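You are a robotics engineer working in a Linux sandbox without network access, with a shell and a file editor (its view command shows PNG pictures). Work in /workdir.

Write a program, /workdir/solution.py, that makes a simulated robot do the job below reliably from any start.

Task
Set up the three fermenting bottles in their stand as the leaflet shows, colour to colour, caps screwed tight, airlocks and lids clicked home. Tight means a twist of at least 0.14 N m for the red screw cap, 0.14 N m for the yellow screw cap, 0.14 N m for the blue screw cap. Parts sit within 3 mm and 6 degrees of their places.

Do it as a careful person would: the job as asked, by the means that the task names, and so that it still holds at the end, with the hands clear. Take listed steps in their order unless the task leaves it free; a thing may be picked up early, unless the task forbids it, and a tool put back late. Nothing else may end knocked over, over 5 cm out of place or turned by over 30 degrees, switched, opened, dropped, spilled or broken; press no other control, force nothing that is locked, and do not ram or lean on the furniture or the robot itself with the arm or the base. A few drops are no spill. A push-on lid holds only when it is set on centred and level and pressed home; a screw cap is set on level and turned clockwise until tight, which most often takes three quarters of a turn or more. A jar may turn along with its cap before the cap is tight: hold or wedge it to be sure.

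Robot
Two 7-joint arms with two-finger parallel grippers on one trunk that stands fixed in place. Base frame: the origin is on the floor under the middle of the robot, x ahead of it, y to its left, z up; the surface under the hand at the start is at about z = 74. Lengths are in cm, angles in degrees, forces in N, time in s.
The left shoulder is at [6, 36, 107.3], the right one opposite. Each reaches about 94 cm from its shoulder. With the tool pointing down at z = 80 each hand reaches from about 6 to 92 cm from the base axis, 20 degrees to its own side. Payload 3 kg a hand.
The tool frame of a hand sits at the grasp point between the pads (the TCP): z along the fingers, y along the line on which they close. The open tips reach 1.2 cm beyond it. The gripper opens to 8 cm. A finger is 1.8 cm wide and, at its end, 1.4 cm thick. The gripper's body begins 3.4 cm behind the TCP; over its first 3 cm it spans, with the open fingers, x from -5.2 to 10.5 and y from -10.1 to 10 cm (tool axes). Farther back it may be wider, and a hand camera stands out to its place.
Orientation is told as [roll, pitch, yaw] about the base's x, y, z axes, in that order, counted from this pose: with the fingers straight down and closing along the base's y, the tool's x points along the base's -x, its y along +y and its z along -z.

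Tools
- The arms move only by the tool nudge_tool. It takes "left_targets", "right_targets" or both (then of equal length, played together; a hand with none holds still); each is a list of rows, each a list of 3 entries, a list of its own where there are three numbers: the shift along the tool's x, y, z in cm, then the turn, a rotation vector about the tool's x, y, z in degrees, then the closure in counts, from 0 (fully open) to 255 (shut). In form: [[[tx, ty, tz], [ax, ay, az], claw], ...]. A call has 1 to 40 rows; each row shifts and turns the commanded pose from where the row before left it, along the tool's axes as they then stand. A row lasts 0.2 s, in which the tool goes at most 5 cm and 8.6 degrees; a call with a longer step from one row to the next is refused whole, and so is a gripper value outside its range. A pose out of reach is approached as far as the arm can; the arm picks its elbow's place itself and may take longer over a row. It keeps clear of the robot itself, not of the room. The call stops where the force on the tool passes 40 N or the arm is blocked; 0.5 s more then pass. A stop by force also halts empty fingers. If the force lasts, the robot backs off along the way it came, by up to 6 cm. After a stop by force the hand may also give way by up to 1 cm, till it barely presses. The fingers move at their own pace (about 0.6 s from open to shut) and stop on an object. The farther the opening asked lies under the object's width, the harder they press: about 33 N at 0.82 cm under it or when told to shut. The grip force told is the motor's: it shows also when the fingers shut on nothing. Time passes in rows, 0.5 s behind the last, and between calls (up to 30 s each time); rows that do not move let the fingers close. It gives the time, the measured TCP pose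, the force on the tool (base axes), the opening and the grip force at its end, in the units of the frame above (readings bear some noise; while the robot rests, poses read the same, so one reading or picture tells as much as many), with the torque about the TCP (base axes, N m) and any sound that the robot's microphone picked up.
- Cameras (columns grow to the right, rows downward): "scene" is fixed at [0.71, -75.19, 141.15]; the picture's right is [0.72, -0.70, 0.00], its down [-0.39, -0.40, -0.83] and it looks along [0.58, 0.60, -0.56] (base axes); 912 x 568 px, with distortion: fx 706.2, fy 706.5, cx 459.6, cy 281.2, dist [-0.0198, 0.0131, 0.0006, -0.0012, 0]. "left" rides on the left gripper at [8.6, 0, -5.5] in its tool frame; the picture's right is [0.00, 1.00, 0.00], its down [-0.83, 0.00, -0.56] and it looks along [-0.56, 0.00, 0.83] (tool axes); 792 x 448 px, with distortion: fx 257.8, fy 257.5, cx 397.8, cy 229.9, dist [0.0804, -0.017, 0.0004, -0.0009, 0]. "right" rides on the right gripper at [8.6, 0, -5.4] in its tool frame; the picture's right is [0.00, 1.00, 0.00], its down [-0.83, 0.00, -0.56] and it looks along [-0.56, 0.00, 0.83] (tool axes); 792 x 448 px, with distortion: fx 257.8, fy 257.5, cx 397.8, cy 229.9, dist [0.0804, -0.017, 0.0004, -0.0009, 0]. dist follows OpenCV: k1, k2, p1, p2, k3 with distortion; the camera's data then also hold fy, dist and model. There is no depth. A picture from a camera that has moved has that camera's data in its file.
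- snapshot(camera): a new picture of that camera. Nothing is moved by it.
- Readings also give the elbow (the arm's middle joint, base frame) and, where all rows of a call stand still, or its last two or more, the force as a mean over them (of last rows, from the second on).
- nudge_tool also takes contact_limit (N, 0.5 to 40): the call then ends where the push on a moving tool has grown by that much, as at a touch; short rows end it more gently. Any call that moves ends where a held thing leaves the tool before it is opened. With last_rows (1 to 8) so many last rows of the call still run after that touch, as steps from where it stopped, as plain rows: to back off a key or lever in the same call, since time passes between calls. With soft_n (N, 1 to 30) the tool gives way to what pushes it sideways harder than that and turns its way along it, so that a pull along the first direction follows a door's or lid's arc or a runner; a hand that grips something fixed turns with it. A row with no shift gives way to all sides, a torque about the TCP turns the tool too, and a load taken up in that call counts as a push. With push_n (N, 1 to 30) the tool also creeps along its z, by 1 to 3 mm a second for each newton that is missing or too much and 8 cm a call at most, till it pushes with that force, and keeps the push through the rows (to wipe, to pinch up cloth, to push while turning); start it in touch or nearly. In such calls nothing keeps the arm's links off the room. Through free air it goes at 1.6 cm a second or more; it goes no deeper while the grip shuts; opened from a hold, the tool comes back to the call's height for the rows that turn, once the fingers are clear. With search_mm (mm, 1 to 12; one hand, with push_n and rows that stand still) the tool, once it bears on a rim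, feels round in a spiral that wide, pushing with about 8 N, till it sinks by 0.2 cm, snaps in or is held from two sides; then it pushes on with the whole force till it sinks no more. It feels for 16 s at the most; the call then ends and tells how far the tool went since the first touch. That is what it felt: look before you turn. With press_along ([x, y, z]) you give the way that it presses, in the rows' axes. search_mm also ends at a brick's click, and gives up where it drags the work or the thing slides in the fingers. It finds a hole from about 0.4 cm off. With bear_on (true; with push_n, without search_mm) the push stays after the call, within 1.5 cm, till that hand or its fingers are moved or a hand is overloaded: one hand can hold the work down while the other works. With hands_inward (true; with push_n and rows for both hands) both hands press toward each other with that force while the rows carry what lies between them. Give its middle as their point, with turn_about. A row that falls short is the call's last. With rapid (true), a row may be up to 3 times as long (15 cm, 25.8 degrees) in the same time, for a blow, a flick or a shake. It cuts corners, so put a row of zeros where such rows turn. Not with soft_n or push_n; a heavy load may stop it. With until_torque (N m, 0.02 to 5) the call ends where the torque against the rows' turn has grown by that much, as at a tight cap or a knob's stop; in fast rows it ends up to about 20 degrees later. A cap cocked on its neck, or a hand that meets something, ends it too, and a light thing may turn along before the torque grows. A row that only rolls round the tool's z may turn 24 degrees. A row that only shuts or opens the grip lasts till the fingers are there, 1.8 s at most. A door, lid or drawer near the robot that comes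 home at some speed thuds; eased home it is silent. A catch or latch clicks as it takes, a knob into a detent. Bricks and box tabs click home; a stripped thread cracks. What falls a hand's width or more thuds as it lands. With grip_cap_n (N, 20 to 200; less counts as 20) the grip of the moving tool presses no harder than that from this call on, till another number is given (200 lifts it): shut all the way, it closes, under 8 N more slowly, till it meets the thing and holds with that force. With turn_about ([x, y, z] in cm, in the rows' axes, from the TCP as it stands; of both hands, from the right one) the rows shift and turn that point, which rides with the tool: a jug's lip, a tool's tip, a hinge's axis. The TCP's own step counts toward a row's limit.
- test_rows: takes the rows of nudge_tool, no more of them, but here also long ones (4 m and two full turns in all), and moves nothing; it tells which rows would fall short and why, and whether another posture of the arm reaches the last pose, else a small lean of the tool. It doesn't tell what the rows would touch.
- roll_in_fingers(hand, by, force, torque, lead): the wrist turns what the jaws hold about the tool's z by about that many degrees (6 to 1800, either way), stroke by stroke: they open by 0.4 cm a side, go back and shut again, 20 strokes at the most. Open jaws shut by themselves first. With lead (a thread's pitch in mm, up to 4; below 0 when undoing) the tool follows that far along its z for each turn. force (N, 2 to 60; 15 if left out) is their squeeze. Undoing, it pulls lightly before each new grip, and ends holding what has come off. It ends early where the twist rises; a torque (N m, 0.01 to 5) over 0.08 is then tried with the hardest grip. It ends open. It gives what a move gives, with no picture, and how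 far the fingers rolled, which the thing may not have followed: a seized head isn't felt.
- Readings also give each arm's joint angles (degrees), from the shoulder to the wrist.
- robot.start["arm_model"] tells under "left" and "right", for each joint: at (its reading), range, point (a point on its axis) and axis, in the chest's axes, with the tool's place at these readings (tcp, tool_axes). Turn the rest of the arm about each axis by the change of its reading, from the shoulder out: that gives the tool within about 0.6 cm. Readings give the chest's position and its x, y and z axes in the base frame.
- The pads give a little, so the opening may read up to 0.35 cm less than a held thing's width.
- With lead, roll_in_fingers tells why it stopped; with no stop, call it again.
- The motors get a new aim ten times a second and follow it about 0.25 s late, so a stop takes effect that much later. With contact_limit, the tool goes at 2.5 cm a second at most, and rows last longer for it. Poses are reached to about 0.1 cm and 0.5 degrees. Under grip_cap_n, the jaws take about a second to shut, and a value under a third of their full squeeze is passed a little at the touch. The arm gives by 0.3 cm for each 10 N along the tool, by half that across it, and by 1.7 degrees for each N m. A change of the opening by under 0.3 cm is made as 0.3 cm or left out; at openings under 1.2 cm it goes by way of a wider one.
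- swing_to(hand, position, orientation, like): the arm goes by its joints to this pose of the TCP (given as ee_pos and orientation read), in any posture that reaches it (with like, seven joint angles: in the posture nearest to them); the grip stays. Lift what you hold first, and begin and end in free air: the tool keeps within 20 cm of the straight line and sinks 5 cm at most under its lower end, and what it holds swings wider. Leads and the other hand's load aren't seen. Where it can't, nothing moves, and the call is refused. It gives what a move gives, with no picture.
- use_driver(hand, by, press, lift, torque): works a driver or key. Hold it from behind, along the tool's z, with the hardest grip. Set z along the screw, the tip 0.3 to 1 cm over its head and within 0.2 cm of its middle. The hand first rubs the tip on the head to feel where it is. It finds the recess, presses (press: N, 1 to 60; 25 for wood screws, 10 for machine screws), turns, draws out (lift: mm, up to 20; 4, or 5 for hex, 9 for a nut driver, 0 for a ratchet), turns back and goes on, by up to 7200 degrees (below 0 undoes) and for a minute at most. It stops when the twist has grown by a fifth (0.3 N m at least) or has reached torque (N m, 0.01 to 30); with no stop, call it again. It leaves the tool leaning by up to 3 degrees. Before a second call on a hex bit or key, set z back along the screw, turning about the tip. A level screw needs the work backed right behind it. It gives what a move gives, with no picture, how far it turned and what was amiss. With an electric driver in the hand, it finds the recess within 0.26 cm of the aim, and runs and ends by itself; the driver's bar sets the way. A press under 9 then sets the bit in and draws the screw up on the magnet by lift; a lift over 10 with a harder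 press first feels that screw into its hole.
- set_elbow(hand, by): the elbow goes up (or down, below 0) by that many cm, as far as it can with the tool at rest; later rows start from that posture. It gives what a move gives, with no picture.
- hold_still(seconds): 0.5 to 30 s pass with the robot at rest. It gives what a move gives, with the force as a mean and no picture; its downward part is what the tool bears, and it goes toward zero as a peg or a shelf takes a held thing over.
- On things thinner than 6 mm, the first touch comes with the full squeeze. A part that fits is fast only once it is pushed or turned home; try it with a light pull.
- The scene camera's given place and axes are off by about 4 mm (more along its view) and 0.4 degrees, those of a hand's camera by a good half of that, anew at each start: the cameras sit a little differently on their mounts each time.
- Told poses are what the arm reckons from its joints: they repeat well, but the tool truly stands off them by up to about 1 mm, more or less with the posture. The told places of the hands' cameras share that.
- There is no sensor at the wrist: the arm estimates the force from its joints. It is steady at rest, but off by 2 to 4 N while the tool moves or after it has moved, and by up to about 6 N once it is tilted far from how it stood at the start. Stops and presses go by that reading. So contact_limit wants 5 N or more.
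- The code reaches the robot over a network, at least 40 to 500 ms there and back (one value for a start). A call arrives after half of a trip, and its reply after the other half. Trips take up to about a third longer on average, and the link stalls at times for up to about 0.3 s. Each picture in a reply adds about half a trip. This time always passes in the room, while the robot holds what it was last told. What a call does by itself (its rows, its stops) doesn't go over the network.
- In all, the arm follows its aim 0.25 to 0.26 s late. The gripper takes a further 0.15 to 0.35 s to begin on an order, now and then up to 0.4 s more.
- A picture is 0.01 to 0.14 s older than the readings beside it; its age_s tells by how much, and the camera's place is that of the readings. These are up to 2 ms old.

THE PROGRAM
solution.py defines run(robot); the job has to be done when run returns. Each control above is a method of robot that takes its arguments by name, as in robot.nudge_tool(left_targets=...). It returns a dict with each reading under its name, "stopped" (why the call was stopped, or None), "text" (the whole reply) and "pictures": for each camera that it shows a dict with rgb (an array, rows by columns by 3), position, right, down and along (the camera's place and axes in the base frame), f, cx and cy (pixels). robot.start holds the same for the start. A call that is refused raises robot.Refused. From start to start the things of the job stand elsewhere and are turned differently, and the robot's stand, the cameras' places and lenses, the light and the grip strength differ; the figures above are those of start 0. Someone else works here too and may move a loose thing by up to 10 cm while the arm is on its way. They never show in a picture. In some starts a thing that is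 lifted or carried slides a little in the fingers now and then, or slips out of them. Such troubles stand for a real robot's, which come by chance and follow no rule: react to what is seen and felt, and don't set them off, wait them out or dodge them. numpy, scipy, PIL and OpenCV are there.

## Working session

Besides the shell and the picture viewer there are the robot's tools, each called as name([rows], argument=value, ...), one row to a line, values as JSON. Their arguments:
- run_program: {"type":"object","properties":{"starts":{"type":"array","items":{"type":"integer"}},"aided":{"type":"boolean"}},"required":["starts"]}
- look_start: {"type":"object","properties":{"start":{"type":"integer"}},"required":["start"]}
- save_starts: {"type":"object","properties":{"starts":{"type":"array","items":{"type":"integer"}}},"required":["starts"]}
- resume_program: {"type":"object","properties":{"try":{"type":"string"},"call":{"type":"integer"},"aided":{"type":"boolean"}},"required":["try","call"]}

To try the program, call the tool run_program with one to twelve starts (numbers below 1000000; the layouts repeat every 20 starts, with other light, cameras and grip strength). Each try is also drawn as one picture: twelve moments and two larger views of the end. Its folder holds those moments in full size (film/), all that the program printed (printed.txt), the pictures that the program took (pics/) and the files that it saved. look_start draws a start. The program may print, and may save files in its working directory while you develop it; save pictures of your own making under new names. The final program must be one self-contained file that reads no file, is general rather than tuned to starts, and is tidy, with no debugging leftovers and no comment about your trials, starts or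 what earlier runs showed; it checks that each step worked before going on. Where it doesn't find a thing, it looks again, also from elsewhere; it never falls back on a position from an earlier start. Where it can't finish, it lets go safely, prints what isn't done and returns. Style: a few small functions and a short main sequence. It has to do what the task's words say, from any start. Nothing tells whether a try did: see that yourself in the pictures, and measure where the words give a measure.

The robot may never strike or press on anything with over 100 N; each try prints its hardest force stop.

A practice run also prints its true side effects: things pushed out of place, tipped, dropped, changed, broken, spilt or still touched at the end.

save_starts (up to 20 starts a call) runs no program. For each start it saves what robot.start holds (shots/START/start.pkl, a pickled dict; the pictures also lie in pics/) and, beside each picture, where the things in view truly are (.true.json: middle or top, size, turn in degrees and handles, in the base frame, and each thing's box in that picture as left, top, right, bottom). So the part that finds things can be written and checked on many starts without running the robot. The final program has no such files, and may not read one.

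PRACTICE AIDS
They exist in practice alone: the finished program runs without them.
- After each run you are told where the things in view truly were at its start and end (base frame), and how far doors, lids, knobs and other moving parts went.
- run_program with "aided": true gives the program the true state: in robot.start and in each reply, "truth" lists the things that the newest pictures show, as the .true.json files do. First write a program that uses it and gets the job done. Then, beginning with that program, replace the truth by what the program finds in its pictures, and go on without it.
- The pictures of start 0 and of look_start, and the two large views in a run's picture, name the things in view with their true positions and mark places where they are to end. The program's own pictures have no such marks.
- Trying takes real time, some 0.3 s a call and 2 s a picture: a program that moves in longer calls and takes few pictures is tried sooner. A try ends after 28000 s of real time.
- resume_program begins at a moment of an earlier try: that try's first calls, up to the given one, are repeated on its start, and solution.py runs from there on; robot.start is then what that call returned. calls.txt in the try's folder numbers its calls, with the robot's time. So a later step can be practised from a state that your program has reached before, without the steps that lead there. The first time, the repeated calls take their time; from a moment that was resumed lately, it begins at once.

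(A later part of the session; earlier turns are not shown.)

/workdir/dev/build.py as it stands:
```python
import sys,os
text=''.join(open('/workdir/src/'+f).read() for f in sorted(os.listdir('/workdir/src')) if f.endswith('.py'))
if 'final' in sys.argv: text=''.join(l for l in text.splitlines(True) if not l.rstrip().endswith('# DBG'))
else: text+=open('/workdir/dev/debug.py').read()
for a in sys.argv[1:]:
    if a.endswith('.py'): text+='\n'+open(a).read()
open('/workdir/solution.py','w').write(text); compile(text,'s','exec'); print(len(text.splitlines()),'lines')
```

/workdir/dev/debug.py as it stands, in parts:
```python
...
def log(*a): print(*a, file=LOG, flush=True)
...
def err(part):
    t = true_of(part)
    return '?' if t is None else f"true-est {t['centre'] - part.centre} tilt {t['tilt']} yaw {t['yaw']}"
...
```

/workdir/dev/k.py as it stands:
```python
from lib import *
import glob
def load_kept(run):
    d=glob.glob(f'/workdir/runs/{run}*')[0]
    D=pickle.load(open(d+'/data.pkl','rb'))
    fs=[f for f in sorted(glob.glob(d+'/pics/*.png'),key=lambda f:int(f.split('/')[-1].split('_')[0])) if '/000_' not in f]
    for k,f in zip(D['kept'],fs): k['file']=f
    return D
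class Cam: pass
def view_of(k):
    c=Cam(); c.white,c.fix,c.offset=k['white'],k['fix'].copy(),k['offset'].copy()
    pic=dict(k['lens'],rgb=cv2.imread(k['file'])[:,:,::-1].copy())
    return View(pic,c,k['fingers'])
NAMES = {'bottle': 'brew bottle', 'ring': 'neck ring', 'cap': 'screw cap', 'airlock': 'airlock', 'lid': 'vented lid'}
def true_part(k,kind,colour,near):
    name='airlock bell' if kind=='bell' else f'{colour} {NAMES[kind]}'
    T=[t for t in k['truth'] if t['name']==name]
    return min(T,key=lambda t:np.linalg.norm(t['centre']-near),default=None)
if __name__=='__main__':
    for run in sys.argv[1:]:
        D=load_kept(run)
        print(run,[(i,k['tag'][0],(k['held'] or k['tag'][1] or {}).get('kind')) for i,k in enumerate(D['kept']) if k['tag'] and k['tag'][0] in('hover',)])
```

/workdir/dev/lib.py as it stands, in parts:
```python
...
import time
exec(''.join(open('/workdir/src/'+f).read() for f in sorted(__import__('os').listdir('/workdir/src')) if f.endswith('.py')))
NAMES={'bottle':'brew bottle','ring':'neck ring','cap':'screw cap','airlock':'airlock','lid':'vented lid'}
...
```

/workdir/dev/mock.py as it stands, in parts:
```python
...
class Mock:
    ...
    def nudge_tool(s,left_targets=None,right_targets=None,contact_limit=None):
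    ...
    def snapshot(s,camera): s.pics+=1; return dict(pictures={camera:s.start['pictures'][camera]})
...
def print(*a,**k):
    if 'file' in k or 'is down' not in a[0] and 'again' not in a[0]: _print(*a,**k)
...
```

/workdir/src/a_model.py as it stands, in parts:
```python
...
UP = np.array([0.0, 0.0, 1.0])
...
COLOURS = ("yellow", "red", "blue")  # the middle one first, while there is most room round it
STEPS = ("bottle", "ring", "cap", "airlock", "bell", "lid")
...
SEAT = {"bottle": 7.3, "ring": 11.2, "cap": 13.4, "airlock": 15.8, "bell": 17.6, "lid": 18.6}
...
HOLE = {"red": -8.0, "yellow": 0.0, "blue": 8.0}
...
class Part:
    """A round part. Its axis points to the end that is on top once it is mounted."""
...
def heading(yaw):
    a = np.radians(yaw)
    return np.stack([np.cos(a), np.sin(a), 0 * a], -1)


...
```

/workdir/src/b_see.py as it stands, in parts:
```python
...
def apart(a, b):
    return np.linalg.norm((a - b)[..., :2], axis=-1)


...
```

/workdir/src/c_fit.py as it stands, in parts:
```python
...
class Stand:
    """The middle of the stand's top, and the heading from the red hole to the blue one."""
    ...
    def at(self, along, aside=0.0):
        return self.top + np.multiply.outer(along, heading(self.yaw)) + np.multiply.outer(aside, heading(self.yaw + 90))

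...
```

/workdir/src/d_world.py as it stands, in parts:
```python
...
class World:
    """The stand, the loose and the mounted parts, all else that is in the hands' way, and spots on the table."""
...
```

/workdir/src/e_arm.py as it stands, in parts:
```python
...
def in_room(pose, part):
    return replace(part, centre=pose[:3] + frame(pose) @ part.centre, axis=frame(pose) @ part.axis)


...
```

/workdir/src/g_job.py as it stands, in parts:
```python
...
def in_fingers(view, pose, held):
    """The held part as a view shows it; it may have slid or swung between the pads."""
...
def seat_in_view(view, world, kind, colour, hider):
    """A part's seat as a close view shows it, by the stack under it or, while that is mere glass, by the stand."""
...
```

View /tmp/a.png

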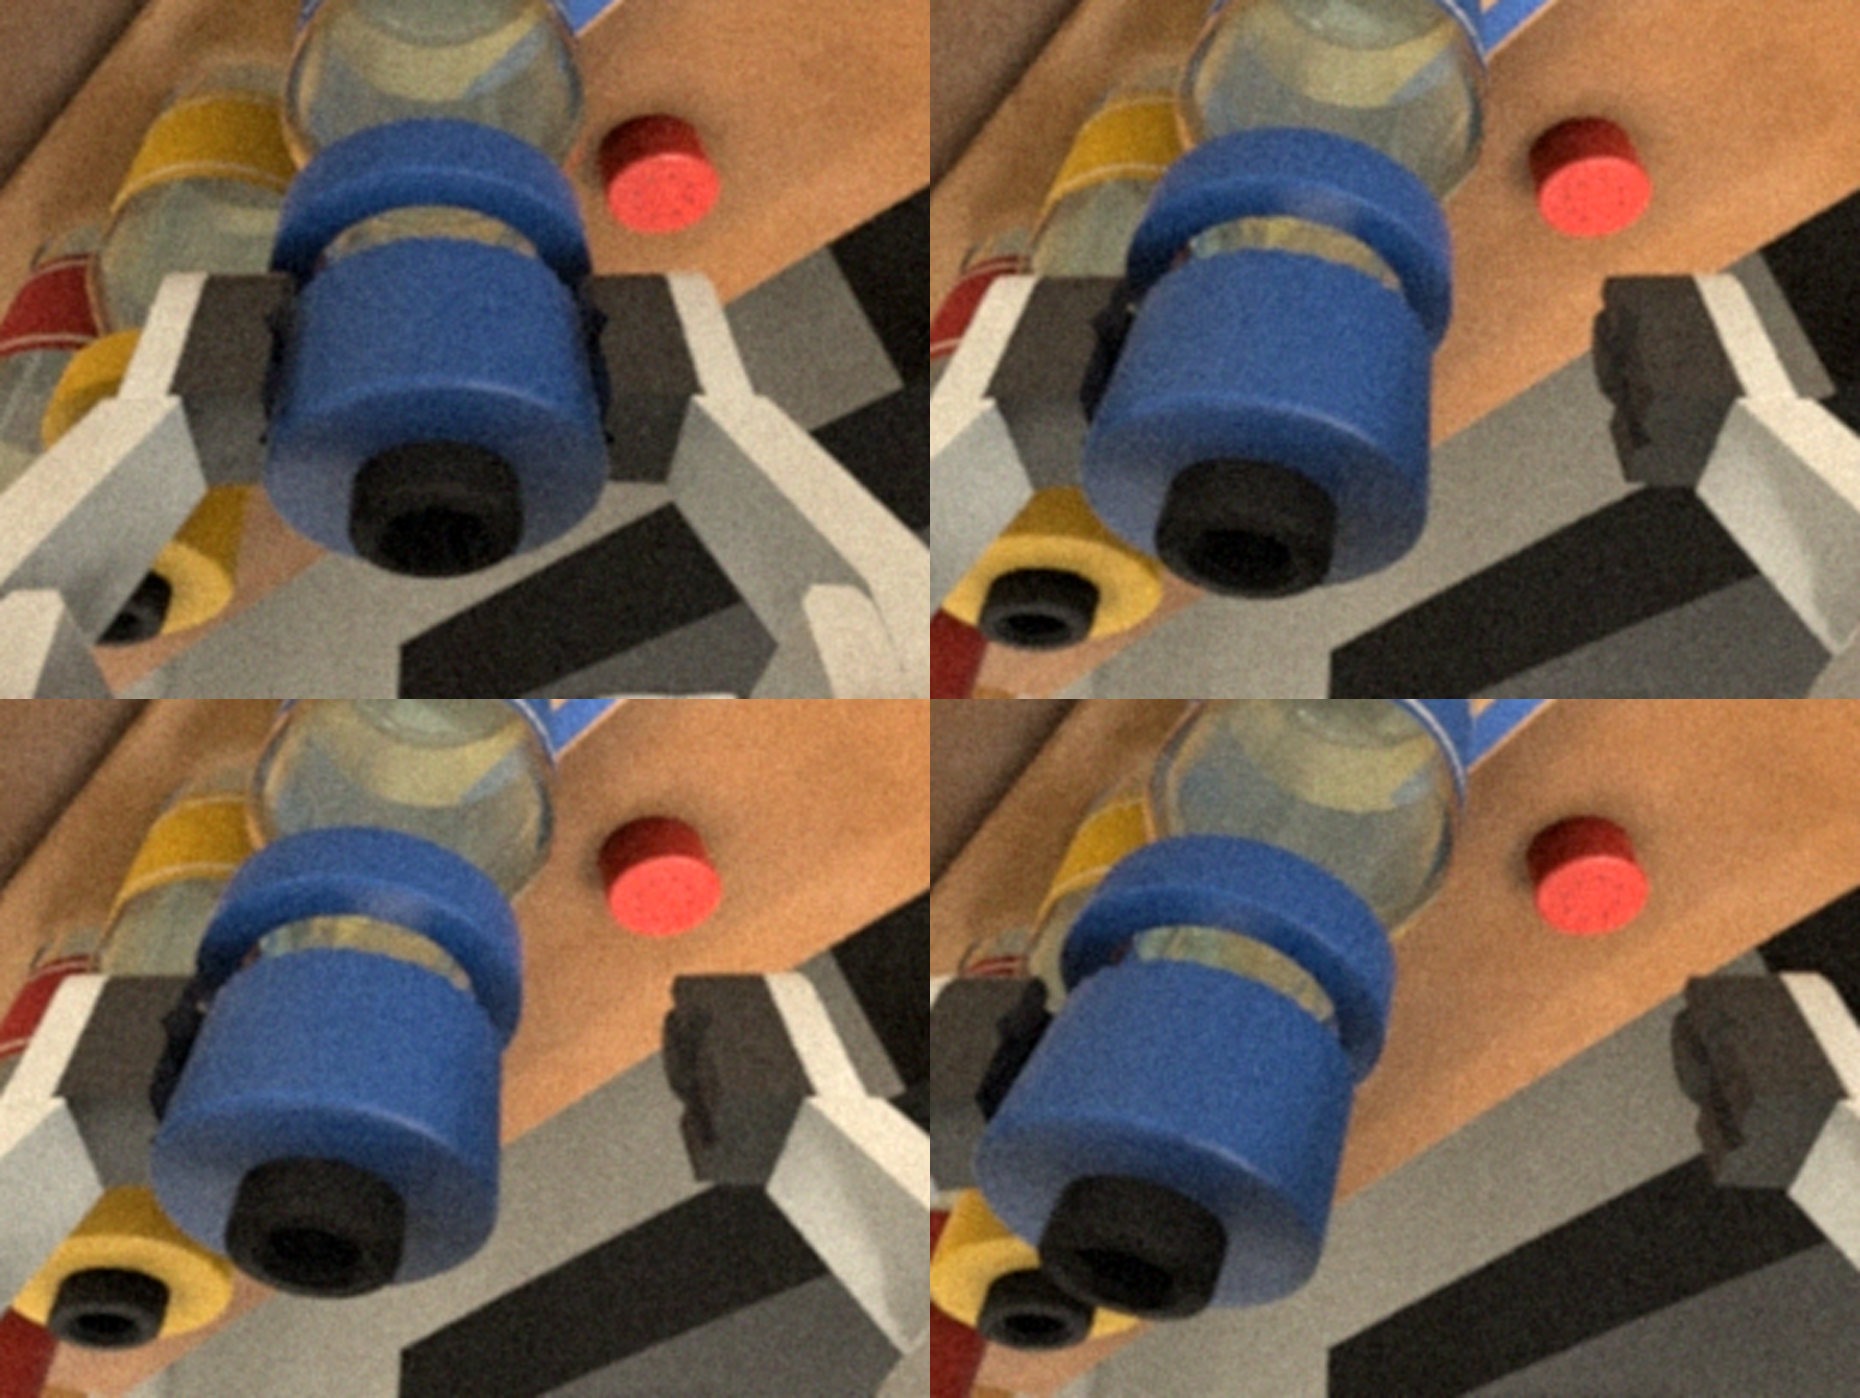

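```bash
cd /workdir && cat > dev/x2.py <<'E'
def run(robot):
    bottle = Part('bottle', 'blue', np.array([57.1, -4.1, 81.3]), UP)
    def step(tag, w, shift=(0,0,0), rot=(0,0,0), n=1, **k):
        r = robot.nudge_tool(left_targets=[[list(shift), list(rot), int(255*(1-w/8))]]*n, **k); STATE['truth'] = r.get('truth', [])
        print(tag, r['time_s'], r['left_ee_pos'], r['left_wrist_force'], r['left_opening'], err(bottle), r['stopped'])
    step('open', 5.95)
    for i in range(6): step('down', 5.95, (0,0,0.2))
    robot.snapshot(camera='left')
    for i in range(4): step('up', 5.95, (0,0,-0.4))
    robot.snapshot(camera='left')
E
python dev/build.py dev/x2.py
```

```text
1277 lines
```

resume_program(try="017_start61", call=414, aided=true)

```text
start 61: the program ran to its end; ended at 684 s after 13 calls; force stops 0; side effects: ferment blue cap is still touched; picture: runs/019_start61/film.png
truly, at the start (base frame, cm): bottle stand middle [57.0, 4.0, 75.5], turned -90.0 degrees; red brew bottle middle [67.6, 39.0, 80.3], turned 93.0 degrees; red neck ring middle [58.8, 36.4, 74.5], turned -86.0 degrees; airlock bell middle [49.7, -24.6, 75.5], turned 83.0 degrees; yellow brew bottle middle [60.3, 23.6, 80.3], turned -49.0 degrees; yellow neck ring middle [45.1, -9.0, 74.5], turned 142.0 degrees; airlock bell middle [57.5, -27.9, 75.5], turned -60.0 degrees; blue brew bottle middle [45.2, 27.1, 80.3], turned 1.0 degrees; blue neck ring middle [67.5, 9.5, 74.5], turned 158.0 degrees; airlock bell middle [41.3, -16.3, 75.5], turned 115.0 degrees; red screw cap middle [44.2, 42.2, 75.1], turned -133.0 degrees; red airlock middle [65.3, -14.5, 75.5], turned -95.0 degrees; red vented lid middle [45.5, -1.6, 75.0], turned -105.0 degrees; yellow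 screw cap middle [42.6, 6.8, 75.1], turned -36.0 degrees; yellow airlock middle [54.2, -16.4, 75.5], turned -119.0 degrees; yellow vented lid middle [47.8, -31.5, 75.0], turned 41.0 degrees
truly, at the end (base frame, cm): bottle stand middle [57.1, 3.9, 75.5], turned -90.0 degrees; red brew bottle middle [57.1, 11.9, 81.3], turned 64.0 degrees; red neck ring middle [57.1, 11.9, 85.2], turned -146.0 degrees; airlock bell middle [49.7, -24.6, 75.5], turned 83.0 degrees; yellow brew bottle middle [57.2, 4.0, 81.3], turned -55.0 degrees; airlock bell middle [57.5, -27.9, 75.5], turned -60.0 degrees; blue brew bottle middle [57.5, -3.8, 82.0], turned -23.0 degrees; blue neck ring middle [57.9, -3.6, 85.9], turned -16.0 degrees; airlock bell middle [41.3, -16.3, 75.5], turned 115.0 degrees; red screw cap middle [57.1, 11.9, 87.4], turned 38.0 degrees; red airlock middle [65.3, -14.5, 75.5], turned -95.0 degrees; red vented lid middle [45.5, -1.6, 75.0], turned -105.0 degrees; yellow screw cap middle [57.2, 4.0, 87.4], turned 117.0 degrees; yellow airlock middle [54.2, -16.4, 75.5], turned -119.0 degrees; yellow vented lid middle [47.8, -31.5, 75.0], turned 41.0 degrees; blue screw cap middle [58.0, -3.5, 88.2], turned 62.0 degrees
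open 676.0 [57.25, -4.39, 87.43] [-0.4, -1.7, -2.1] 5.94 true-est [0.4 0.3 0.3] tilt 5 yaw -22.0 None
down 676.8 [57.22, -4.36, 87.28] [0.7, -0.7, -1.3] 5.94 true-est [0.4 0.3 0.2] tilt 5 yaw -23.0 None
down 677.6 [57.27, -4.38, 87.26] [0.3, -0.3, 2.9] 5.94 true-est [0.4 0.3 0.2] tilt 5 yaw -23.0 None
down 678.4 [57.35, -4.42, 87.26] [0.4, 0.3, 6.6] 5.94 true-est [0.4 0.3 0.2] tilt 6 yaw -23.0 None
down 679.2 [57.37, -4.42, 87.25] [0.2, 0.7, 10.0] 5.94 true-est [0.5 0.2 0.2] tilt 6 yaw -23.0 None
down 680.0 [57.46, -4.47, 87.22] [-0.8, 0.8, 14.2] 5.94 true-est [0.5 0.2 0.2] tilt 6 yaw -23.0 None
down 680.8 [57.49, -4.47, 87.2] [-0.1, 0.7, 15.9] 5.94 true-est [0.5 0.2 0.2] tilt 6 yaw -23.0 None
up 681.8 [57.44, -4.45, 87.22] [0.3, 0.0, 10.7] 5.94 true-est [0.5 0.2 0.2] tilt 6 yaw -23.0 None
up 682.6 [57.34, -4.41, 87.25] [0.1, -0.3, 3.8] 5.94 true-est [0.4 0.3 0.2] tilt 6 yaw -23.0 None
up 683.4 [57.25, -4.38, 87.37] [0.3, -0.4, -2.2] 5.94 true-est [0.4 0.3 0.3] tilt 5 yaw -23.0 None
up 684.2 [57.23, -4.38, 87.78] [-0.4, -1.2, -1.7] 5.94 true-est [0.4 0.3 0.7] tilt 5 yaw -23.0 None
```

```bash
cd /workdir && python - <<'E'
import cv2,glob,numpy as np
fs=sorted(glob.glob('runs/017_start62/pics/*left.png'))[:11]+sorted(glob.glob('runs/017_start68/pics/*left.png'))[:11]
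out=[]
for g in (fs[:11],fs[11:]):
    m=np.mean([cv2.imread(f).astype(np.float32) for f in g],0)
    c=np.hstack([m[295:405,230:320],m[295:405,480:570]])
    c=np.clip((c/110)**0.8*255,0,255).astype(np.uint8)
    out.append(cv2.resize(c,None,fx=7,fy=7,interpolation=cv2.INTER_CUBIC))
cv2.imwrite('/tmp/a.png',np.vstack(out))
E
```

```text
(no output)
```

View /tmp/a.png

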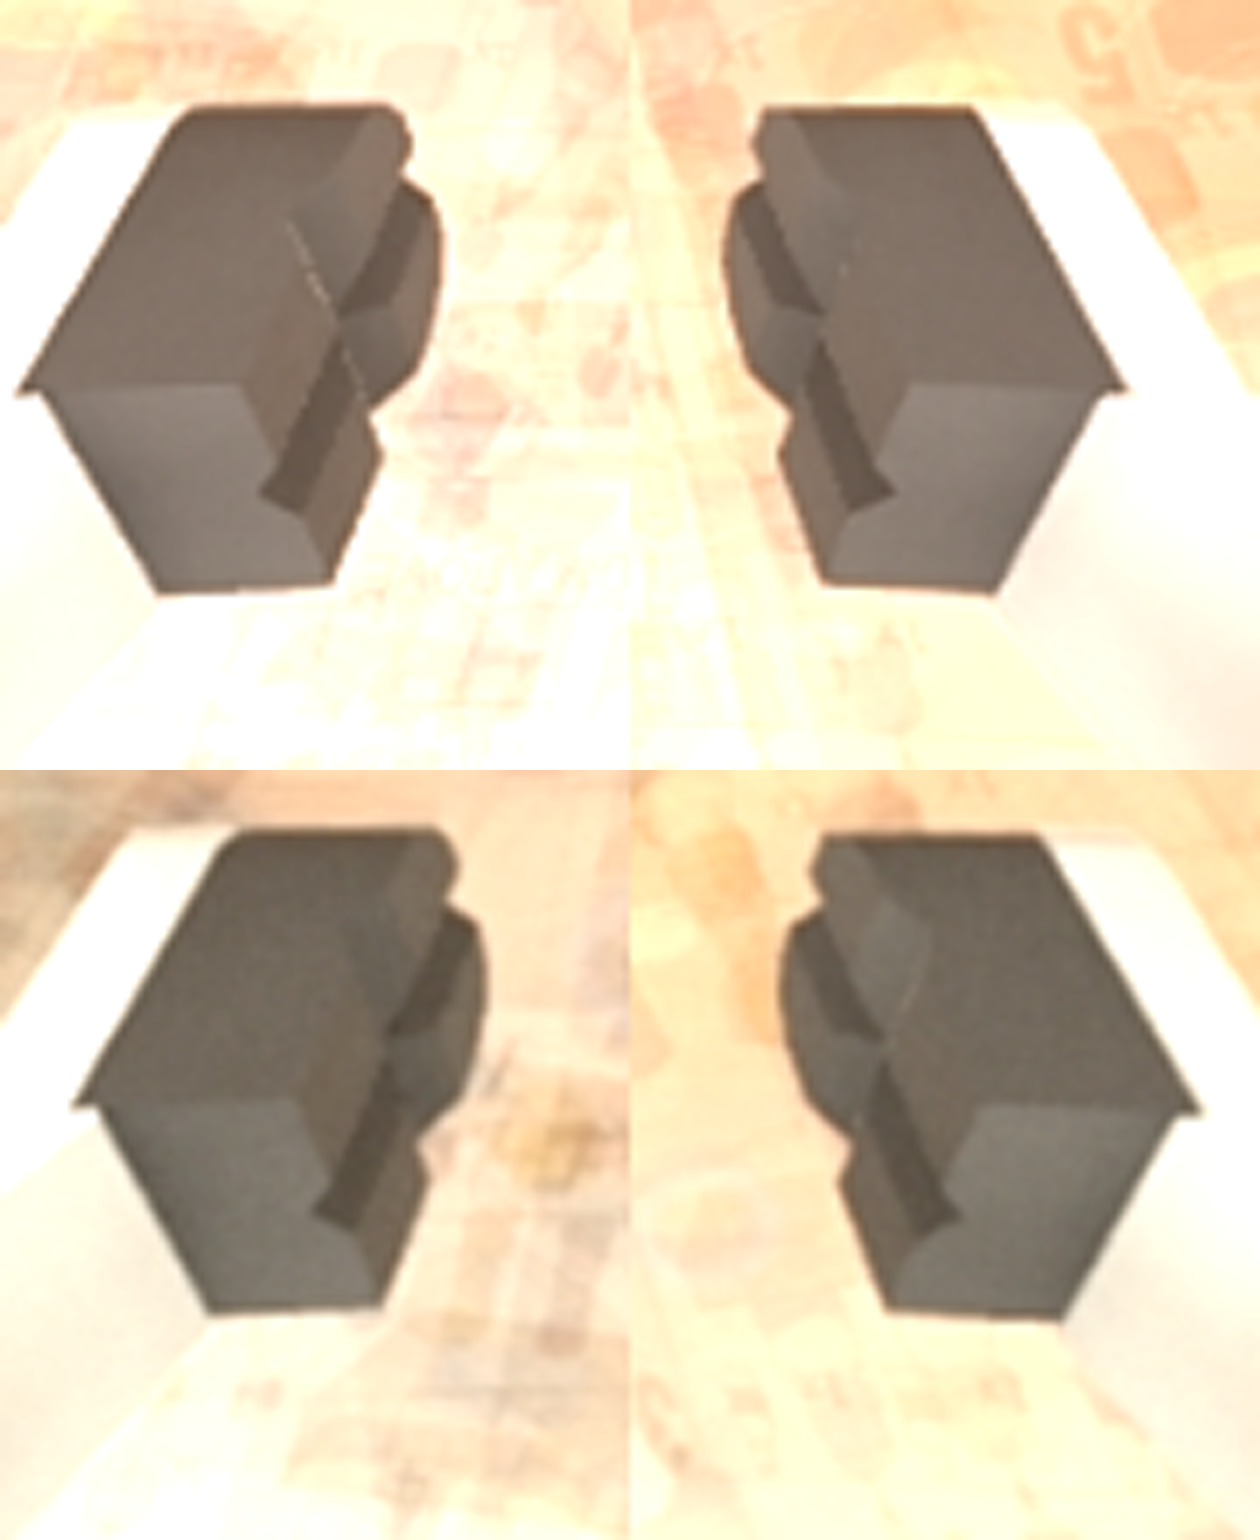

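```bash
cd /workdir && cat > dev/f.sh <<'E'
#!/bin/bash
# f.sh RUN PATTERN before after
grep -n -B${3:-12} -A${4:-2} -E "$2" /workdir/runs/$1*/log.txt | sed -E 's/ +/ /g; s/np\.[A-Za-z0-9_]+//g' | cut -c1-${5:-210}
E
chmod +x dev/f.sh; awk '/^FETCH red airlock/{f=1} f' runs/017_start60/log.txt | sed -E 's/ +/ /g' | grep -v "^ picture" | head -95 | cut -c1-200
```

```text
FETCH red airlock [ 60.19 -54.77 75.5 ] right [ 59.53 -54.53 75.56 0. -12. -20. ] 1.31
 #481 848.4 r [ 66.35 0.66 96.21 -0.4 -70.7 20.1 ] miss [-0.04 -0. -0.05] F [ 1. 1.6 -0.8] w 4.22 
 #483 851.8 r [ 60.02 0.72 108.94 -0.4 -70.7 20.1 ] miss [ 0.02 0.06 -0.06] F [ 1.9 0.6 -0.2] w 4.22 
 #484 855.1 r [ 59.42 -54.54 109.1 0.3 -12.1 -20.3 ] miss [-0.11 -0. 0.1 ] F [-1.1 2.9 1.1] w 4.22 
 #485 860.4 r [ 59.43 -54.44 81.47 0.2 -12.3 -20.2 ] miss [-0.1 0.1 -0.09] F [-1.6 2.4 0.4] w 4.22 
FIT red airlock moved [ 0.02 -0.11 0. ] scores 0.91 0.83 fine-rough [0.08 0.03 0. ] az 160.0 162.0 true-est [-0.12 0.09 -0. ] tilt 90 yaw -18.0
 #487 861.7 r [ 59.44 -54.63 80.52 -0.3 -12.1 -18.2 ] miss [-0.11 0.04 -0.04] F [-1.3 2.4 1.3] w 4.22 
 #488 865.1 r [ 59.51 -54.62 75.5 -0.3 -12.1 -18.2 ] miss [-0.04 0.05 -0.06] F [-0.9 1.6 0.3] w 4.22 c 
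 #489 866.9 r [ 59.5 -54.62 75.47 0.2 -11.9 -18.3 ] miss [-0.05 0.05 -0.09] F [-0.6 0.8 -0.5] w 2.92 
PICKED red airlock true-est [-0.13 0.16 -0. ] tilt 90 yaw -93.0 
 #490 868.9 r [ 59.46 -54.61 81.46 0.2 -11.9 -18.3 ] miss [-0.09 0.06 -0.1 ] F [-1.3 2.1 0.4] w 2.92 true-est [-0.09 0.15 0.01] tilt 90 yaw -80.0
 #493 871.2 r [ 59.47 -54.75 103.95 0.3 -11.9 -18.3 ] miss [-0.05 -0.1 -0.05] F [-1.6 0.2 -0.1] w 2.92 true-est [-0.1 0.09 0.02] tilt 90 yaw -93.0
 #494 876.7 r [ 63.51 8.41 103.98 0.5 78.2 140.4 ] miss [-0.11 0.03 -0.02] F [ 0.3 -1. -0.4] w 2.92 true-est [0.01 0.07 0.18] tilt 0 yaw 140.0
 #495 879.2 r [ 63.56 8.39 94.25 0.4 78.2 140.2 ] miss [-0.06 0.01 -0.11] F [ 1. -1.1 1. ] w 2.92 true-est [ 0.06 -0.01 0.21] tilt 0 yaw 140.0
HOVER red airlock true-est [ 0.06 -0.01 0.21] tilt 0 yaw 140.0 seat true-est [-0. 0.01 3.9 ] tilt 0 yaw 140.0
HELD 0.77 [ 0.11 -0.09 0.09] 0.1 true-est [-0.08 -0. 0.12] tilt 0 yaw 140.0
SEAT 0.49 [-0.11 -0.01 0.02]
 #497 881.1 r [ 63.31 8.39 92.87 0.3 78.2 140.1 ] miss [-0.06 0.02 -0.02] F [ 0.9 -0.7 1.4] w 2.92 true-est [-0.13 0.1 0.1 ] tilt 0 yaw 140.0
 #498 882.8 r [ 63.34 8.43 92.17 -0.4 78.2 139.7 ] miss [-0.03 0.06 1.93] F [ 2.1 -1.4 1.3] w 2.92 c stopped in row 4 (right hand): the force on the tool changed by as much as was asked; the commanded
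 #499 884.0 r [ 63.34 8.44 92.17 -0.3 78.2 139.8 ] miss [-0.03 0.07 1.93] F [ 1.5 -0.8 1.3] w 2.92 c stopped in row 2 (right hand): the force on the tool changed by as much as was asked; the commanded
 #500 885.1 r [ 63.27 8.33 94.22 -0.1 78.2 140. ] miss [-0.1 -0.04 -0.07] F [ 2.3 -0.4 -0.6] w 2.92 true-est [-0.1 0.05 0.05] tilt 0 yaw 140.0
HOVER red airlock true-est [-0.1 0.05 0.05] tilt 0 yaw 140.0 seat true-est [-0.3 0.01 3.8 ] tilt 0 yaw 140.0
HELD 0.78 [ 0.07 -0.03 -0.05] -0.1 true-est [-0.09 0.01 -0.03] tilt 0 yaw 140.0
SEAT 0.59 [-0.1 -0.03 0.01]
 #502 887.0 r [ 63.36 8.31 92.82 -0.5 78.2 139.7 ] miss [-0.02 0.01 0.02] F [ 1.5 -0.3 1.1] w 2.92 true-est [-0.08 0.03 -0.03] tilt 0 yaw 140.0
 #503 888.6 r [ 63.34 8.3 92.17 -0.3 78.2 139.8 ] miss [-0.04 -0. 2.02] F [1.8 0.1 1. ] w 2.92 c stopped in row 4 (right hand): the force on the tool changed by as much as was asked; the commanded pos
 #504 889.8 r [ 63.34 8.3 92.17 -0.2 78.2 139.9 ] miss [-0.04 -0. 2.02] F [1.6 0.1 0.9] w 2.92 c stopped in row 2 (right hand): the force on the tool changed by as much as was asked; the commanded pos
 #505 890.9 r [ 63.33 8.32 94.11 -0.3 78.2 139.8 ] miss [-0.05 0.02 -0.09] F [ 2.6 -0.3 -2.2] w 2.92 true-est [-0.05 0.02 -0.02] tilt 0 yaw 140.0
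HOVER red airlock true-est [-0.05 0.02 -0.02] tilt 0 yaw 140.0 seat true-est [-0.2 0.01 3.7 ] tilt 0 yaw 140.0
HELD 0.84 [-0.03 0.04 0.02] 0.0 true-est [-0.03 0.06 0.01] tilt 0 yaw 140.0
SEAT 0.52 [-0.1 -0.04 0.01]
 #507 892.9 r [ 63.21 8.41 92.87 -0.3 78.2 139.8 ] miss [-0.03 -0.05 0.04] F [ 1.4 -1.2 0.7] w 2.92 true-est [-0.11 0.07 0.05] tilt 0 yaw 140.0
 #508 894.3 r [ 63.23 8.47 92.16 -0.2 78.2 139.9 ] miss [-0.01 0.01 1.98] F [0.7 0. 2.1] w 2.92 c stopped in row 4 (right hand): the force on the tool changed by as much as was asked; the commanded po
 #509 895.6 r [ 63.22 8.47 92.16 -0.3 78.2 139.8 ] miss [-0.02 0.01 1.98] F [ 1. -0.2 1.8] w 2.92 c stopped in row 2 (right hand): the force on the tool changed by as much as was asked; the commanded 
 #510 896.7 r [ 63.22 8.46 94.18 -0.4 78.2 139.7 ] miss [-0.02 0. -0.05] F [ 0.5 0.6 -0.3] w 2.92 true-est [-0.13 0.02 0.04] tilt 0 yaw 140.0
HOVER red airlock true-est [-0.13 0.02 0.04] tilt 0 yaw 140.0 seat true-est [-0.4 0.11 3.8 ] tilt 0 yaw 140.0
HELD 0.84 [ 0.04 0. -0.02] 0.0 true-est [-0.12 0.01 -0.01] tilt 0 yaw 140.0
SEAT 0.51 [-0.14 -0.02 -0.02]
 #512 898.6 r [ 63.51 8.16 92.77 -0.3 78.2 139.8 ] miss [-0.01 -0.05 0.01] F [-0.9 0.6 0.3] w 2.89 true-est [-0.11 0.01 0.01] tilt 0 yaw 140.0
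 #513 900.1 r [ 63.54 8.26 92.15 -0.4 78.2 139.7 ] miss [0.02 0.05 2.04] F [-0.7 0.5 1. ] w 2.89 c stopped in row 4 (right hand): the force on the tool changed by as much as was asked; the commanded p
 #514 901.3 r [ 63.55 8.26 92.14 -0.3 78.2 139.9 ] miss [0.03 0.05 2.03] F [-0.1 0.3 0.5] w 2.89 c stopped in row 2 (right hand): the force on the tool changed by as much as was asked; the commanded p
 #515 902.6 r [ 63.52 8.21 94.17 -0.4 78.2 139.7 ] miss [-0. -0. 0.01] F [ 0.5 -1. -0.6] w 2.89 true-est [-0.12 0.06 0. ] tilt 0 yaw 140.0
HOVER red airlock true-est [-0.12 0.06 0. ] tilt 0 yaw 140.0 seat true-est [-0.1 -0.09 3.8 ] tilt 0 yaw 140.0
HELD 0.81 [-0.03 -0.04 -0.03] 0.0 true-est [-0.11 0.01 0.03] tilt 0 yaw 140.0
SEAT 0.47 [-0.06 -0.02 0.02]
 #517 904.5 r [ 63.32 8.12 92.84 -0.3 78.3 139.8 ] miss [ 0. -0.03 0.03] F [ 2.2 -0.3 0.1] w 2.89 true-est [-0.11 0. -0.04] tilt 0 yaw 140.0
 #518 906.0 r [ 63.34 8.1 92.15 -0.3 78.2 139.8 ] miss [ 0.02 -0.05 1.99] F [ 0.6 -0.4 0.7] w 2.89 c stopped in row 4 (right hand): the force on the tool changed by as much as was asked; the commanded
 #519 907.2 r [ 63.33 8.11 92.15 -0.2 78.2 139.9 ] miss [ 0.01 -0.04 1.99] F [ 0.4 -0.4 1.2] w 2.89 c stopped in row 2 (right hand): the force on the tool changed by as much as was asked; the commande
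 #520 908.3 r [ 63.33 8.13 94.23 -0.2 78.2 140. ] miss [ 0.01 -0.02 0.02] F [ 0.3 -1.4 -2.1] w 2.89 true-est [-0.02 -0.01 -0.03] tilt 0 yaw 140.0
HOVER red airlock true-est [-0.02 -0.01 -0.03] tilt 0 yaw 140.0 seat true-est [-0.2 -0.19 3.8 ] tilt 0 yaw 140.0
HELD 0.81 [-0. 0.01 0.04] 0.1 true-est [-0.05 0.02 -0.03] tilt 0 yaw 140.0
SEAT 0.49 [-0.09 -0.05 0.02]
 #522 910.2 r [ 63.53 8.47 92.77 -0.4 78.2 139.7 ] miss [ 0.01 0.02 -0.05] F [-0.1 0.2 -0.7] w 2.89 true-est [-0.15 -0.02 0.03] tilt 0 yaw 140.0
 #523 911.7 r [ 63.53 8.45 92.17 -0.2 78.2 139.9 ] miss [0.01 0. 2. ] F [0.2 0.2 1.7] w 2.89 c stopped in row 4 (right hand): the force on the tool changed by as much as was asked; the commanded pose 
 #524 913.0 r [ 63.52 8.46 92.17 -0.2 78.2 139.9 ] miss [-0. 0.01 2. ] F [0.3 0.8 1.5] w 2.89 c stopped in row 3 (right hand): the force on the tool changed by as much as was asked; the commanded pose
FAILED the red airlock does not go in
 #526 915.1 l [ 37.86 49.94 109.97 -0.1 -0.1 0. ] miss [-0.1 -0.05 -0.04] F [-0.7 0.1 -0.8] w 7.99 
 #527 917.0 r [ 63.53 8.46 98.14 -0.3 78.2 139.8 ] miss [ 0.01 0.01 -0.03] F [ 0.6 -0.6 -1.2] w 2.89 true-est [-0.15 -0.01 -0.04] tilt 0 yaw 140.0
 #531 921.0 r [ 39.99 8.46 99.08 -0.5 78.2 139.6 ] miss [-0.01 0.01 0.08] F [ 2.4 0.2 -0.1] w 2.89 true-est [-0.11 -0.01 0.02] tilt 0 yaw 140.0
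 #532 925.1 r [ 40.01 3.55 99.02 0.1 -11.6 60. ] miss [0.01 0.02 0.02] F [0.1 1.5 1.1] w 2.89 true-est [-0.11 0.18 0.04] tilt 90 yaw 66.0
 #533 929.8 r [ 51.51 3.46 78.04 0. -11.5 60. ] miss [-0.09 -0.07 -0.01] F [-3.7 2.6 -0.1] w 2.89 true-est [-0.11 0.17 0.12] tilt 90 yaw 76.0
 #534 932.3 r [ 51.53 3.42 75.49 0. -11.5 60. ] miss [-0.07 -0.11 0.24] F [-2.9 1. -0.5] w 2.92 c stopped in row 7 (right hand): the force on the tool changed by as much as was asked; the commanded po
 #535 933.6 r [ 51.52 3.43 75.49 0.1 -11.5 60. ] miss [-0.08 -0.1 0.24] F [-3.4 0.4 0. ] w 2.89 c stopped in row 1 (right hand): the force on the tool changed by as much as was asked; the commanded po
 #536 934.9 r [ 51.53 3.44 75.49 0. -11.5 60. ] miss [-0.07 -0.09 0. ] F [-3. 0.5 -0.7] w 4.22 
 #537 936.9 r [ 51.47 3.48 81.45 0.1 -11.5 60. ] miss [-0.13 -0.05 -0.04] F [-1.3 2.8 -1.6] w 4.22 
 #539 941.5 r [ 39.88 3.42 99.01 -0.1 -11.6 59.9 ] miss [-0.12 -0.09 0.01] F [-2.6 1.9 0.6] w 4.22 
 #540 944.9 r [ 37.81 -50.02 109.98 0.1 0. -0.1 ] miss [-0.19 -0.02 -0.02] F [-1.9 1.5 1.2] w 4.22 
 #541 946.2 r [ 37.82 -50.07 110.02 -0.1 0. -0.1 ] miss [-0.12 -0.06 0.03] F [-1.5 0.5 1.1] w 7.99 
 #542 947.9 l [ 39.87 33.88 109.96 0.1 15.1 0. ] miss [-0.13 -0.12 -0.04] F [-0.9 1. -1.3] w 7.99 
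 #544 951.1 l [ 46.95 6.13 109.99 0. 15. 0. ] miss [-0.05 0.13 -0.01] F [ 0.6 -1.2 -0.6] w 7.99 
 #546 953.8 l [ 63.97 9.92 110.07 0. 15. 0. ] miss [-0.03 -0.08 0.07] F [ 0.1 -0.5 -0.2] w 7.99 
 #548 957.0 l [ 56. 39.92 109.98 0. 15. 0. ] miss [-0. -0.08 -0.02] F [-0.4 0.7 0. ] w 7.99 
 #550 959.2 l [ 38. 49.97 109.94 -0.1 -0.3 0.1 ] miss [-0. -0.03 -0.06] F [ 0.4 1.4 -1. ] w 7.99 
 #551 961.2 r [ 42.87 -24.04 109.99 -0.4 14.9 -0.3 ] miss [-0.13 -0.04 -0.01] F [-2.1 -1.2 -0.3] w 7.99 
 #553 963.0 r [ 58.88 -22.05 109.96 0. 15.2 -0.1 ] miss [-0.12 -0.05 -0.04] F [-2.6 -1.1 1. ] w 7.99 
 #555 965.6 r [ 63.98 -52.08 109.97 0. 15. -0.2 ] miss [-0.02 -0.08 -0.03] F [-0.8 0.2 0.5] w 7.99 
 #557 967.6 r [ 50.05 -55.93 109.97 -0.2 14.8 -0.2 ] miss [ 0.05 0.07 -0.03] F [ 1.1 -0.5 2.2] w 7.99 
 #559 969.4 r [ 38.01 -49.97 110.01 -0.1 0.1 -0.1 ] miss [0.01 0.03 0.01] F [-1.2 0.8 0.7] w 7.99 
LOOSE [('red lid', [50.6, -43.3, 75.0], np.False_, np.float64(0.95)), ('blue lid', [62.2, -21.3, 75.0], np.False_, np.float64(0.95)), ('yellow lid', [80.3, -37.5, 75.0], np.False_, np.float64(0.94)), 
FETCH red airlock [51.64 4.2 75.5 ] left [ 51.29 3.6 75.64 0. 20. -120. ] 1.18
 #562 977.7 l [ 37.98 49.99 109.95 -0.1 -0.2 0.1 ] miss [-0.02 -0. -0.03] F [ 0.2 0.8 -0.9] w 4.22 
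 #564 986.7 l [ 39.98 3.66 99. 0. 20.2 -120.1 ] miss [-0.02 0.06 -0. ] F [-0.4 1.4 -0.4] w 4.22 
 #565 991.1 l [ 51.13 3.45 81.59 0. 20.2 -120. ] miss [-0.16 -0.15 -0.05] F [-0.9 0.7 0.1] w 4.22 
FIT red airlock moved [ 0.03 -0.04 0. ] scores 0.89 0.86 fine-rough [ 0.03 -0.04 0. ] az -120.0 -120.0 true-est [-0.08 0.04 -0. ] tilt 90 yaw 150.0
 #567 992.4 l [ 51.22 3.57 80.63 0. 20.2 -120. ] miss [-0.11 0.01 -0.01] F [ 0.4 1.5 -0.3] w 4.22 
 #568 995.7 l [ 51.19 3.44 75.66 0. 20.2 -120. ] miss [-0.14 -0.12 0.02] F [ 1.5 -0.6 0.5] w 4.22 c 
 #569 997.5 l [ 51.2 3.46 75.65 -0.1 19.8 -120.1 ] miss [-0.13 -0.1 0.01] F [ 1.4 0. -0.1] w 2.86 
PICKED red airlock true-est [-0.02 0.01 -0. ] tilt 90 yaw 151.0 
 #570 999.5 l [ 51.19 3.56 81.69 -0.1 19.8 -120.1 ] miss [-0.14 0. 0.05] F [-1.2 0.1 -1.5] w 2.86 true-est [-0.01 -0.09 -0.04] tilt 90 yaw 151.0
 #573 1004.7 l [ 51.21 3.54 104.07 -0.1 19.8 -120.1 ] miss [-0.07 -0.02 0.07] F [-0.9 0.6 -1.5] w 2.86 true-est [-0.03 -0.07 -0.02] tilt 90 yaw 151.0
 #574 1008.2 l [ 63.46 8.48 104.04 0.5 -70.3 -70.5 ] miss [-0.09 -0.06 0.04] F [-0.1 2.6 -0.5] w 2.86 true-est [-0.01 -0.04 -0.09] tilt 0 yaw 122.0
 #575 1010.5 l [ 63.42 8.53 94.49 0.5 -70.3 -70.6 ] miss [-0.13 -0.01 0.04] F [-0.5 2. -0.6] w 2.86 true-est [ 0.03 -0.09 -0.04] tilt 0 yaw 122.0
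HOVER red airlock true-est [ 0.03 -0.09 -0.04] tilt 0 yaw 122.0 seat true-est [-0.1 -0.09 3.8 ] tilt 0 yaw 122.0
HELD 0.84 [-0.06 0.08 0.16] -0.2 true-est [-0.01 0.04 -0.05] tilt 0 yaw 122.0
SEAT 0.49 [ 0.2 -0.06 -0.02]
```

```bash
cd /workdir/dev && export OMP_NUM_THREADS=1; cat > k8.py <<'E'
from k import *
def log(*a): pass
def hover_set(prefix):
    out=[]
    for d in sorted(glob.glob(f'/workdir/runs/{prefix}*')):
        run=d.split('/')[-1]; D=load_kept(run); W=D['world']; st=Stand(*W['stand'])
        for i,k in enumerate(D['kept']):
            if k['tag'] and k['tag'][0]=='hover':
                seat=Part(**k['tag'][1]); held=Part(**k['held']); colour=min(COLOURS,key=lambda c:apart(st.at(HOLE[c]),seat.centre))
                w=World(st); n=STEPS.index(seat.kind)
                for c in COLOURS:
                    for kind in STEPS[:n+(COLOURS.index(c)<COLOURS.index(colour))]: w.stacks[c].append(w.seat(kind,c))
                under={'bottle':None,'ring':'bottle','cap':'bottle','airlock':'cap','bell':'airlock','lid':'airlock'}[seat.kind]
                tp=true_part(k,held.kind,colour,in_room(k['pose'],held).centre)
                if under: ts=true_part(k,under,colour,seat.centre); ts=ts and np.array(ts['centre'])+(SEAT[seat.kind]-SEAT[under])*UP
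                else:
                    t=[t for t in k['truth'] if t['name']=='bottle stand']; ts=Stand(np.array(t[0]['centre']),st.yaw).at(HOLE[colour])+5.8*UP if t else None
                if tp and np.linalg.norm(tp['centre']-in_room(k['pose'],held).centre)>1.5: tp=None
                out.append(dict(run=run,i=i,k=k,seat=seat,held=held,colour=colour,w=w,tp=tp and np.array(tp['centre']),ts=ts))
    return out
if __name__=='__main__':
    H=[h for h in hover_set(sys.argv[1]) if h['seat'].kind in sys.argv[2:] and h['tp'] is not None and h['ts'] is not None]
    for h in H:
        k=h['k']; v=view_of(k); p=in_fingers(v,k['pose'],h['held']); s=seat_in_view(v,h['w'],p.kind,h['colour'],p)
        e=(h['ts']-s.centre)-(h['tp']-p.centre); R=np.array([heading(k['pose'][5]),heading(k['pose'][5]+90),UP])
        print(h['run'][-2:],h['i'],h['colour'][0],p.kind,k['side'][0],'p%.0f'%k['pose'][4],'%.2f'%p.score,'held',R@(h['tp']-p.centre),'seat',R@(h['ts']-s.centre),'prior',R@(h['ts']-h['seat'].centre),'REL',R@e,'<<<' if np.hypot(*e[:2])>0.22 else '')
E
python k8.py 017 airlock
```

```text
Traceback (most recent call last):
  File "/workdir/dev/k8.py", line 24, in <module>
    k=h['k']; v=view_of(k); p=in_fingers(v,k['pose'],h['held']); s=seat_in_view(v,h['w'],p.kind,h['colour'],p)
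                                                                   ~~~~~~~~~~~~^^^^^^^^^^^^^^^^^^^^^^^^^^^^^^^
  File "<string>", line 965, in seat_in_view
NameError: name 'log' is not defined
```

```bash
cd /workdir/dev && export OMP_NUM_THREADS=1; sed -i "s|^exec(''.join(open('/workdir/src/'+f).read() for f in sorted(__import__('os').listdir('/workdir/src')) if f.endswith('.py')))|exec(''.join(l for f in sorted(__import__('os').listdir('/workdir/src')) if f.endswith('.py') for l in open('/workdir/src/'+f) if not l.rstrip().endswith('# DBG')))|" lib.py; python k8.py 017 airlock
```

```text
60 59 y airlock r p-70 0.84 held [-0.14  0.08 -0.1 ] seat [-0.08  0.1   0.03] prior [ 0.18 -0.13  0.  ] REL [0.06 0.02 0.13] 
60 62 r airlock r p78 0.77 held [0.06 0.06 0.12] seat [-0.3  -0.27 -0.02] prior [-0.22 -0.19  0.  ] REL [-0.37 -0.33 -0.14] <<<
60 63 r airlock r p78 0.78 held [ 0.07  0.05 -0.03] seat [-0.28 -0.29 -0.01] prior [-0.22 -0.2   0.  ] REL [-0.35 -0.34  0.02] <<<
60 64 r airlock r p78 0.84 held [ 0.06 -0.02  0.01] seat [-0.27 -0.3  -0.01] prior [-0.22 -0.2   0.  ] REL [-0.33 -0.27 -0.02] <<<
60 65 r airlock r p78 0.84 held [ 0.1   0.07 -0.01] seat [-0.31 -0.31  0.02] prior [-0.22 -0.2   0.  ] REL [-0.41 -0.37  0.02] <<<
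60 66 r airlock r p78 0.81 held [0.1  0.06 0.03] seat [-0.26 -0.25 -0.02] prior [-0.22 -0.2   0.  ] REL [-0.35 -0.32 -0.04] <<<
60 67 r airlock r p78 0.81 held [ 0.05  0.01 -0.03] seat [-0.26 -0.29 -0.02] prior [-0.22 -0.2   0.  ] REL [-0.31 -0.31  0.01] <<<
60 79 r airlock l p-70 0.84 held [-0.04  0.01 -0.05] seat [-0.03  0.11  0.02] prior [0.09 0.28 0.  ] REL [0.01 0.11 0.07] 
61 98 y airlock r p-78 0.85 held [-0.05 -0.03 -0.12] seat [-1.11  3.01  0.2 ] prior [-1.11  3.01  0.2 ] REL [-1.06  3.04  0.32] <<<
62 55 y airlock r p-78 0.82 held [-0.08  0.14 -0.16] seat [ 0.04 -0.1  -0.  ] prior [ 0.06 -0.16  0.  ] REL [ 0.13 -0.25  0.16] <<<
62 56 y airlock r p-78 0.83 held [ 0.01  0.13 -0.1 ] seat [ 0.07 -0.08 -0.03] prior [ 0.05 -0.16  0.  ] REL [ 0.06 -0.21  0.08] 
62 60 r airlock r p-70 0.83 held [-0.07  0.06 -0.07] seat [ 0.05  0.07 -0.03] prior [0.09 0.03 0.  ] REL [0.12 0.02 0.04] 
64 54 y airlock r p-78 0.73 held [ 0.11 -0.01 -0.09] seat [ 0.06 -0.13 -0.  ] prior [ 0.04 -0.32  0.  ] REL [-0.05 -0.11  0.09] 
64 58 r airlock l p-78 0.87 held [ 0.07 -0.21 -0.1 ] seat [-0.08  0.25  0.  ] prior [-0.08  0.25  0.  ] REL [-0.14  0.45  0.1 ] <<<
64 59 r airlock l p-78 0.89 held [ 0.05 -0.18 -0.08] seat [-0.07  0.25  0.  ] prior [-0.07  0.25  0.  ] REL [-0.12  0.43  0.08] <<<
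64 60 r airlock l p-78 0.89 held [ 0.08 -0.22 -0.1 ] seat [ 0.01  0.18 -0.  ] prior [-0.07  0.25  0.  ] REL [-0.07  0.4   0.09] <<<
64 61 r airlock l p-78 0.90 held [ 0.07 -0.18 -0.14] seat [-0.09  0.35  0.  ] prior [-0.09  0.35  0.  ] REL [-0.16  0.52  0.14] <<<
64 62 r airlock l p-78 0.89 held [ 0.08 -0.17 -0.11] seat [ 0.   0.3 -0. ] prior [-0.09  0.35  0.  ] REL [-0.08  0.47  0.11] <<<
65 54 y airlock r p-78 0.80 held [-0.01  0.1  -0.06] seat [ 0.04  0.03 -0.01] prior [ 0.05 -0.23  0.  ] REL [ 0.05 -0.07  0.06] 
65 69 r airlock r p-78 0.86 held [-0.01  0.01 -0.15] seat [-0.01  0.01 -0.01] prior [ 0.01 -0.13  0.  ] REL [0.   0.   0.14] 
67 68 y airlock l p-70 0.83 held [ 0.02 -0.04 -0.03] seat [ 0.01 -0.12  0.09] prior [ 0.24 -0.12  0.  ] REL [-0.01 -0.07  0.12] 
67 72 r airlock l p-78 0.87 held [ 0.04 -0.02 -0.03] seat [-0.05  0.05  0.05] prior [-0.08  0.25  0.  ] REL [-0.09  0.07  0.08] 
68 56 y airlock r p-62 0.84 held [ 0.06 -0.03  0.03] seat [ 0.14 -0.01  0.01] prior [ 0.06 -0.15  0.  ] REL [ 0.08  0.03 -0.02] 
68 59 r airlock r p70 0.72 held [-0.04 -0.1   0.09] seat [-0.05 -0.06 -0.01] prior [-0.13  0.04  0.  ] REL [-0.01  0.04 -0.09] 
73 105 y airlock r p78 0.80 held [ 0.04  0.04 -0.04] seat [0.1  0.04 0.03] prior [ 0.15 -0.15  0.  ] REL [0.06 0.   0.07] 
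73 120 r airlock l p-70 0.82 held [-0.13  0.07 -0.22] seat [-0.11  0.07 -0.06] prior [0.01 0.16 0.  ] REL [0.01 0.01 0.16] 
75 106 y airlock l p-70 0.81 held [-0.06  0.13 -0.11] seat [-0.02  0.09  0.01] prior [ 0.07 -0.04  0.  ] REL [ 0.04 -0.04  0.12] 
75 109 r airlock r p-78 0.80 held [-0.02  0.07 -0.08] seat [ 0.35  0.07 -0.07] prior [0.16 0.18 0.  ] REL [ 0.38 -0.    0.01] <<<
75 110 r airlock r p-78 0.78 held [-0.07 -0.01 -0.08] seat [ 0.01  0.01 -0.01] prior [0.16 0.18 0.  ] REL [0.08 0.02 0.07] 
77 67 y airlock r p78 0.69 held [-0.14  0.06  0.03] seat [-0.08 -0.02 -0.05] prior [-0.16  0.19  0.  ] REL [ 0.06 -0.07 -0.08] 
77 68 y airlock r p78 0.62 held [-0.2   0.03  0.02] seat [-0.07 -0.04 -0.04] prior [-0.17  0.18  0.  ] REL [ 0.13 -0.07 -0.05] 
77 69 y airlock r p78 0.64 held [-0.16 -0.05  0.02] seat [-0.05 -0.02 -0.03] prior [-0.17  0.18  0.  ] REL [ 0.11  0.02 -0.05] 
77 72 r airlock r p-78 0.76 held [-0.02  0.03 -0.05] seat [0.07 0.05 0.05] prior [ 0.33 -0.02  0.  ] REL [0.09 0.01 0.1 ] 
```

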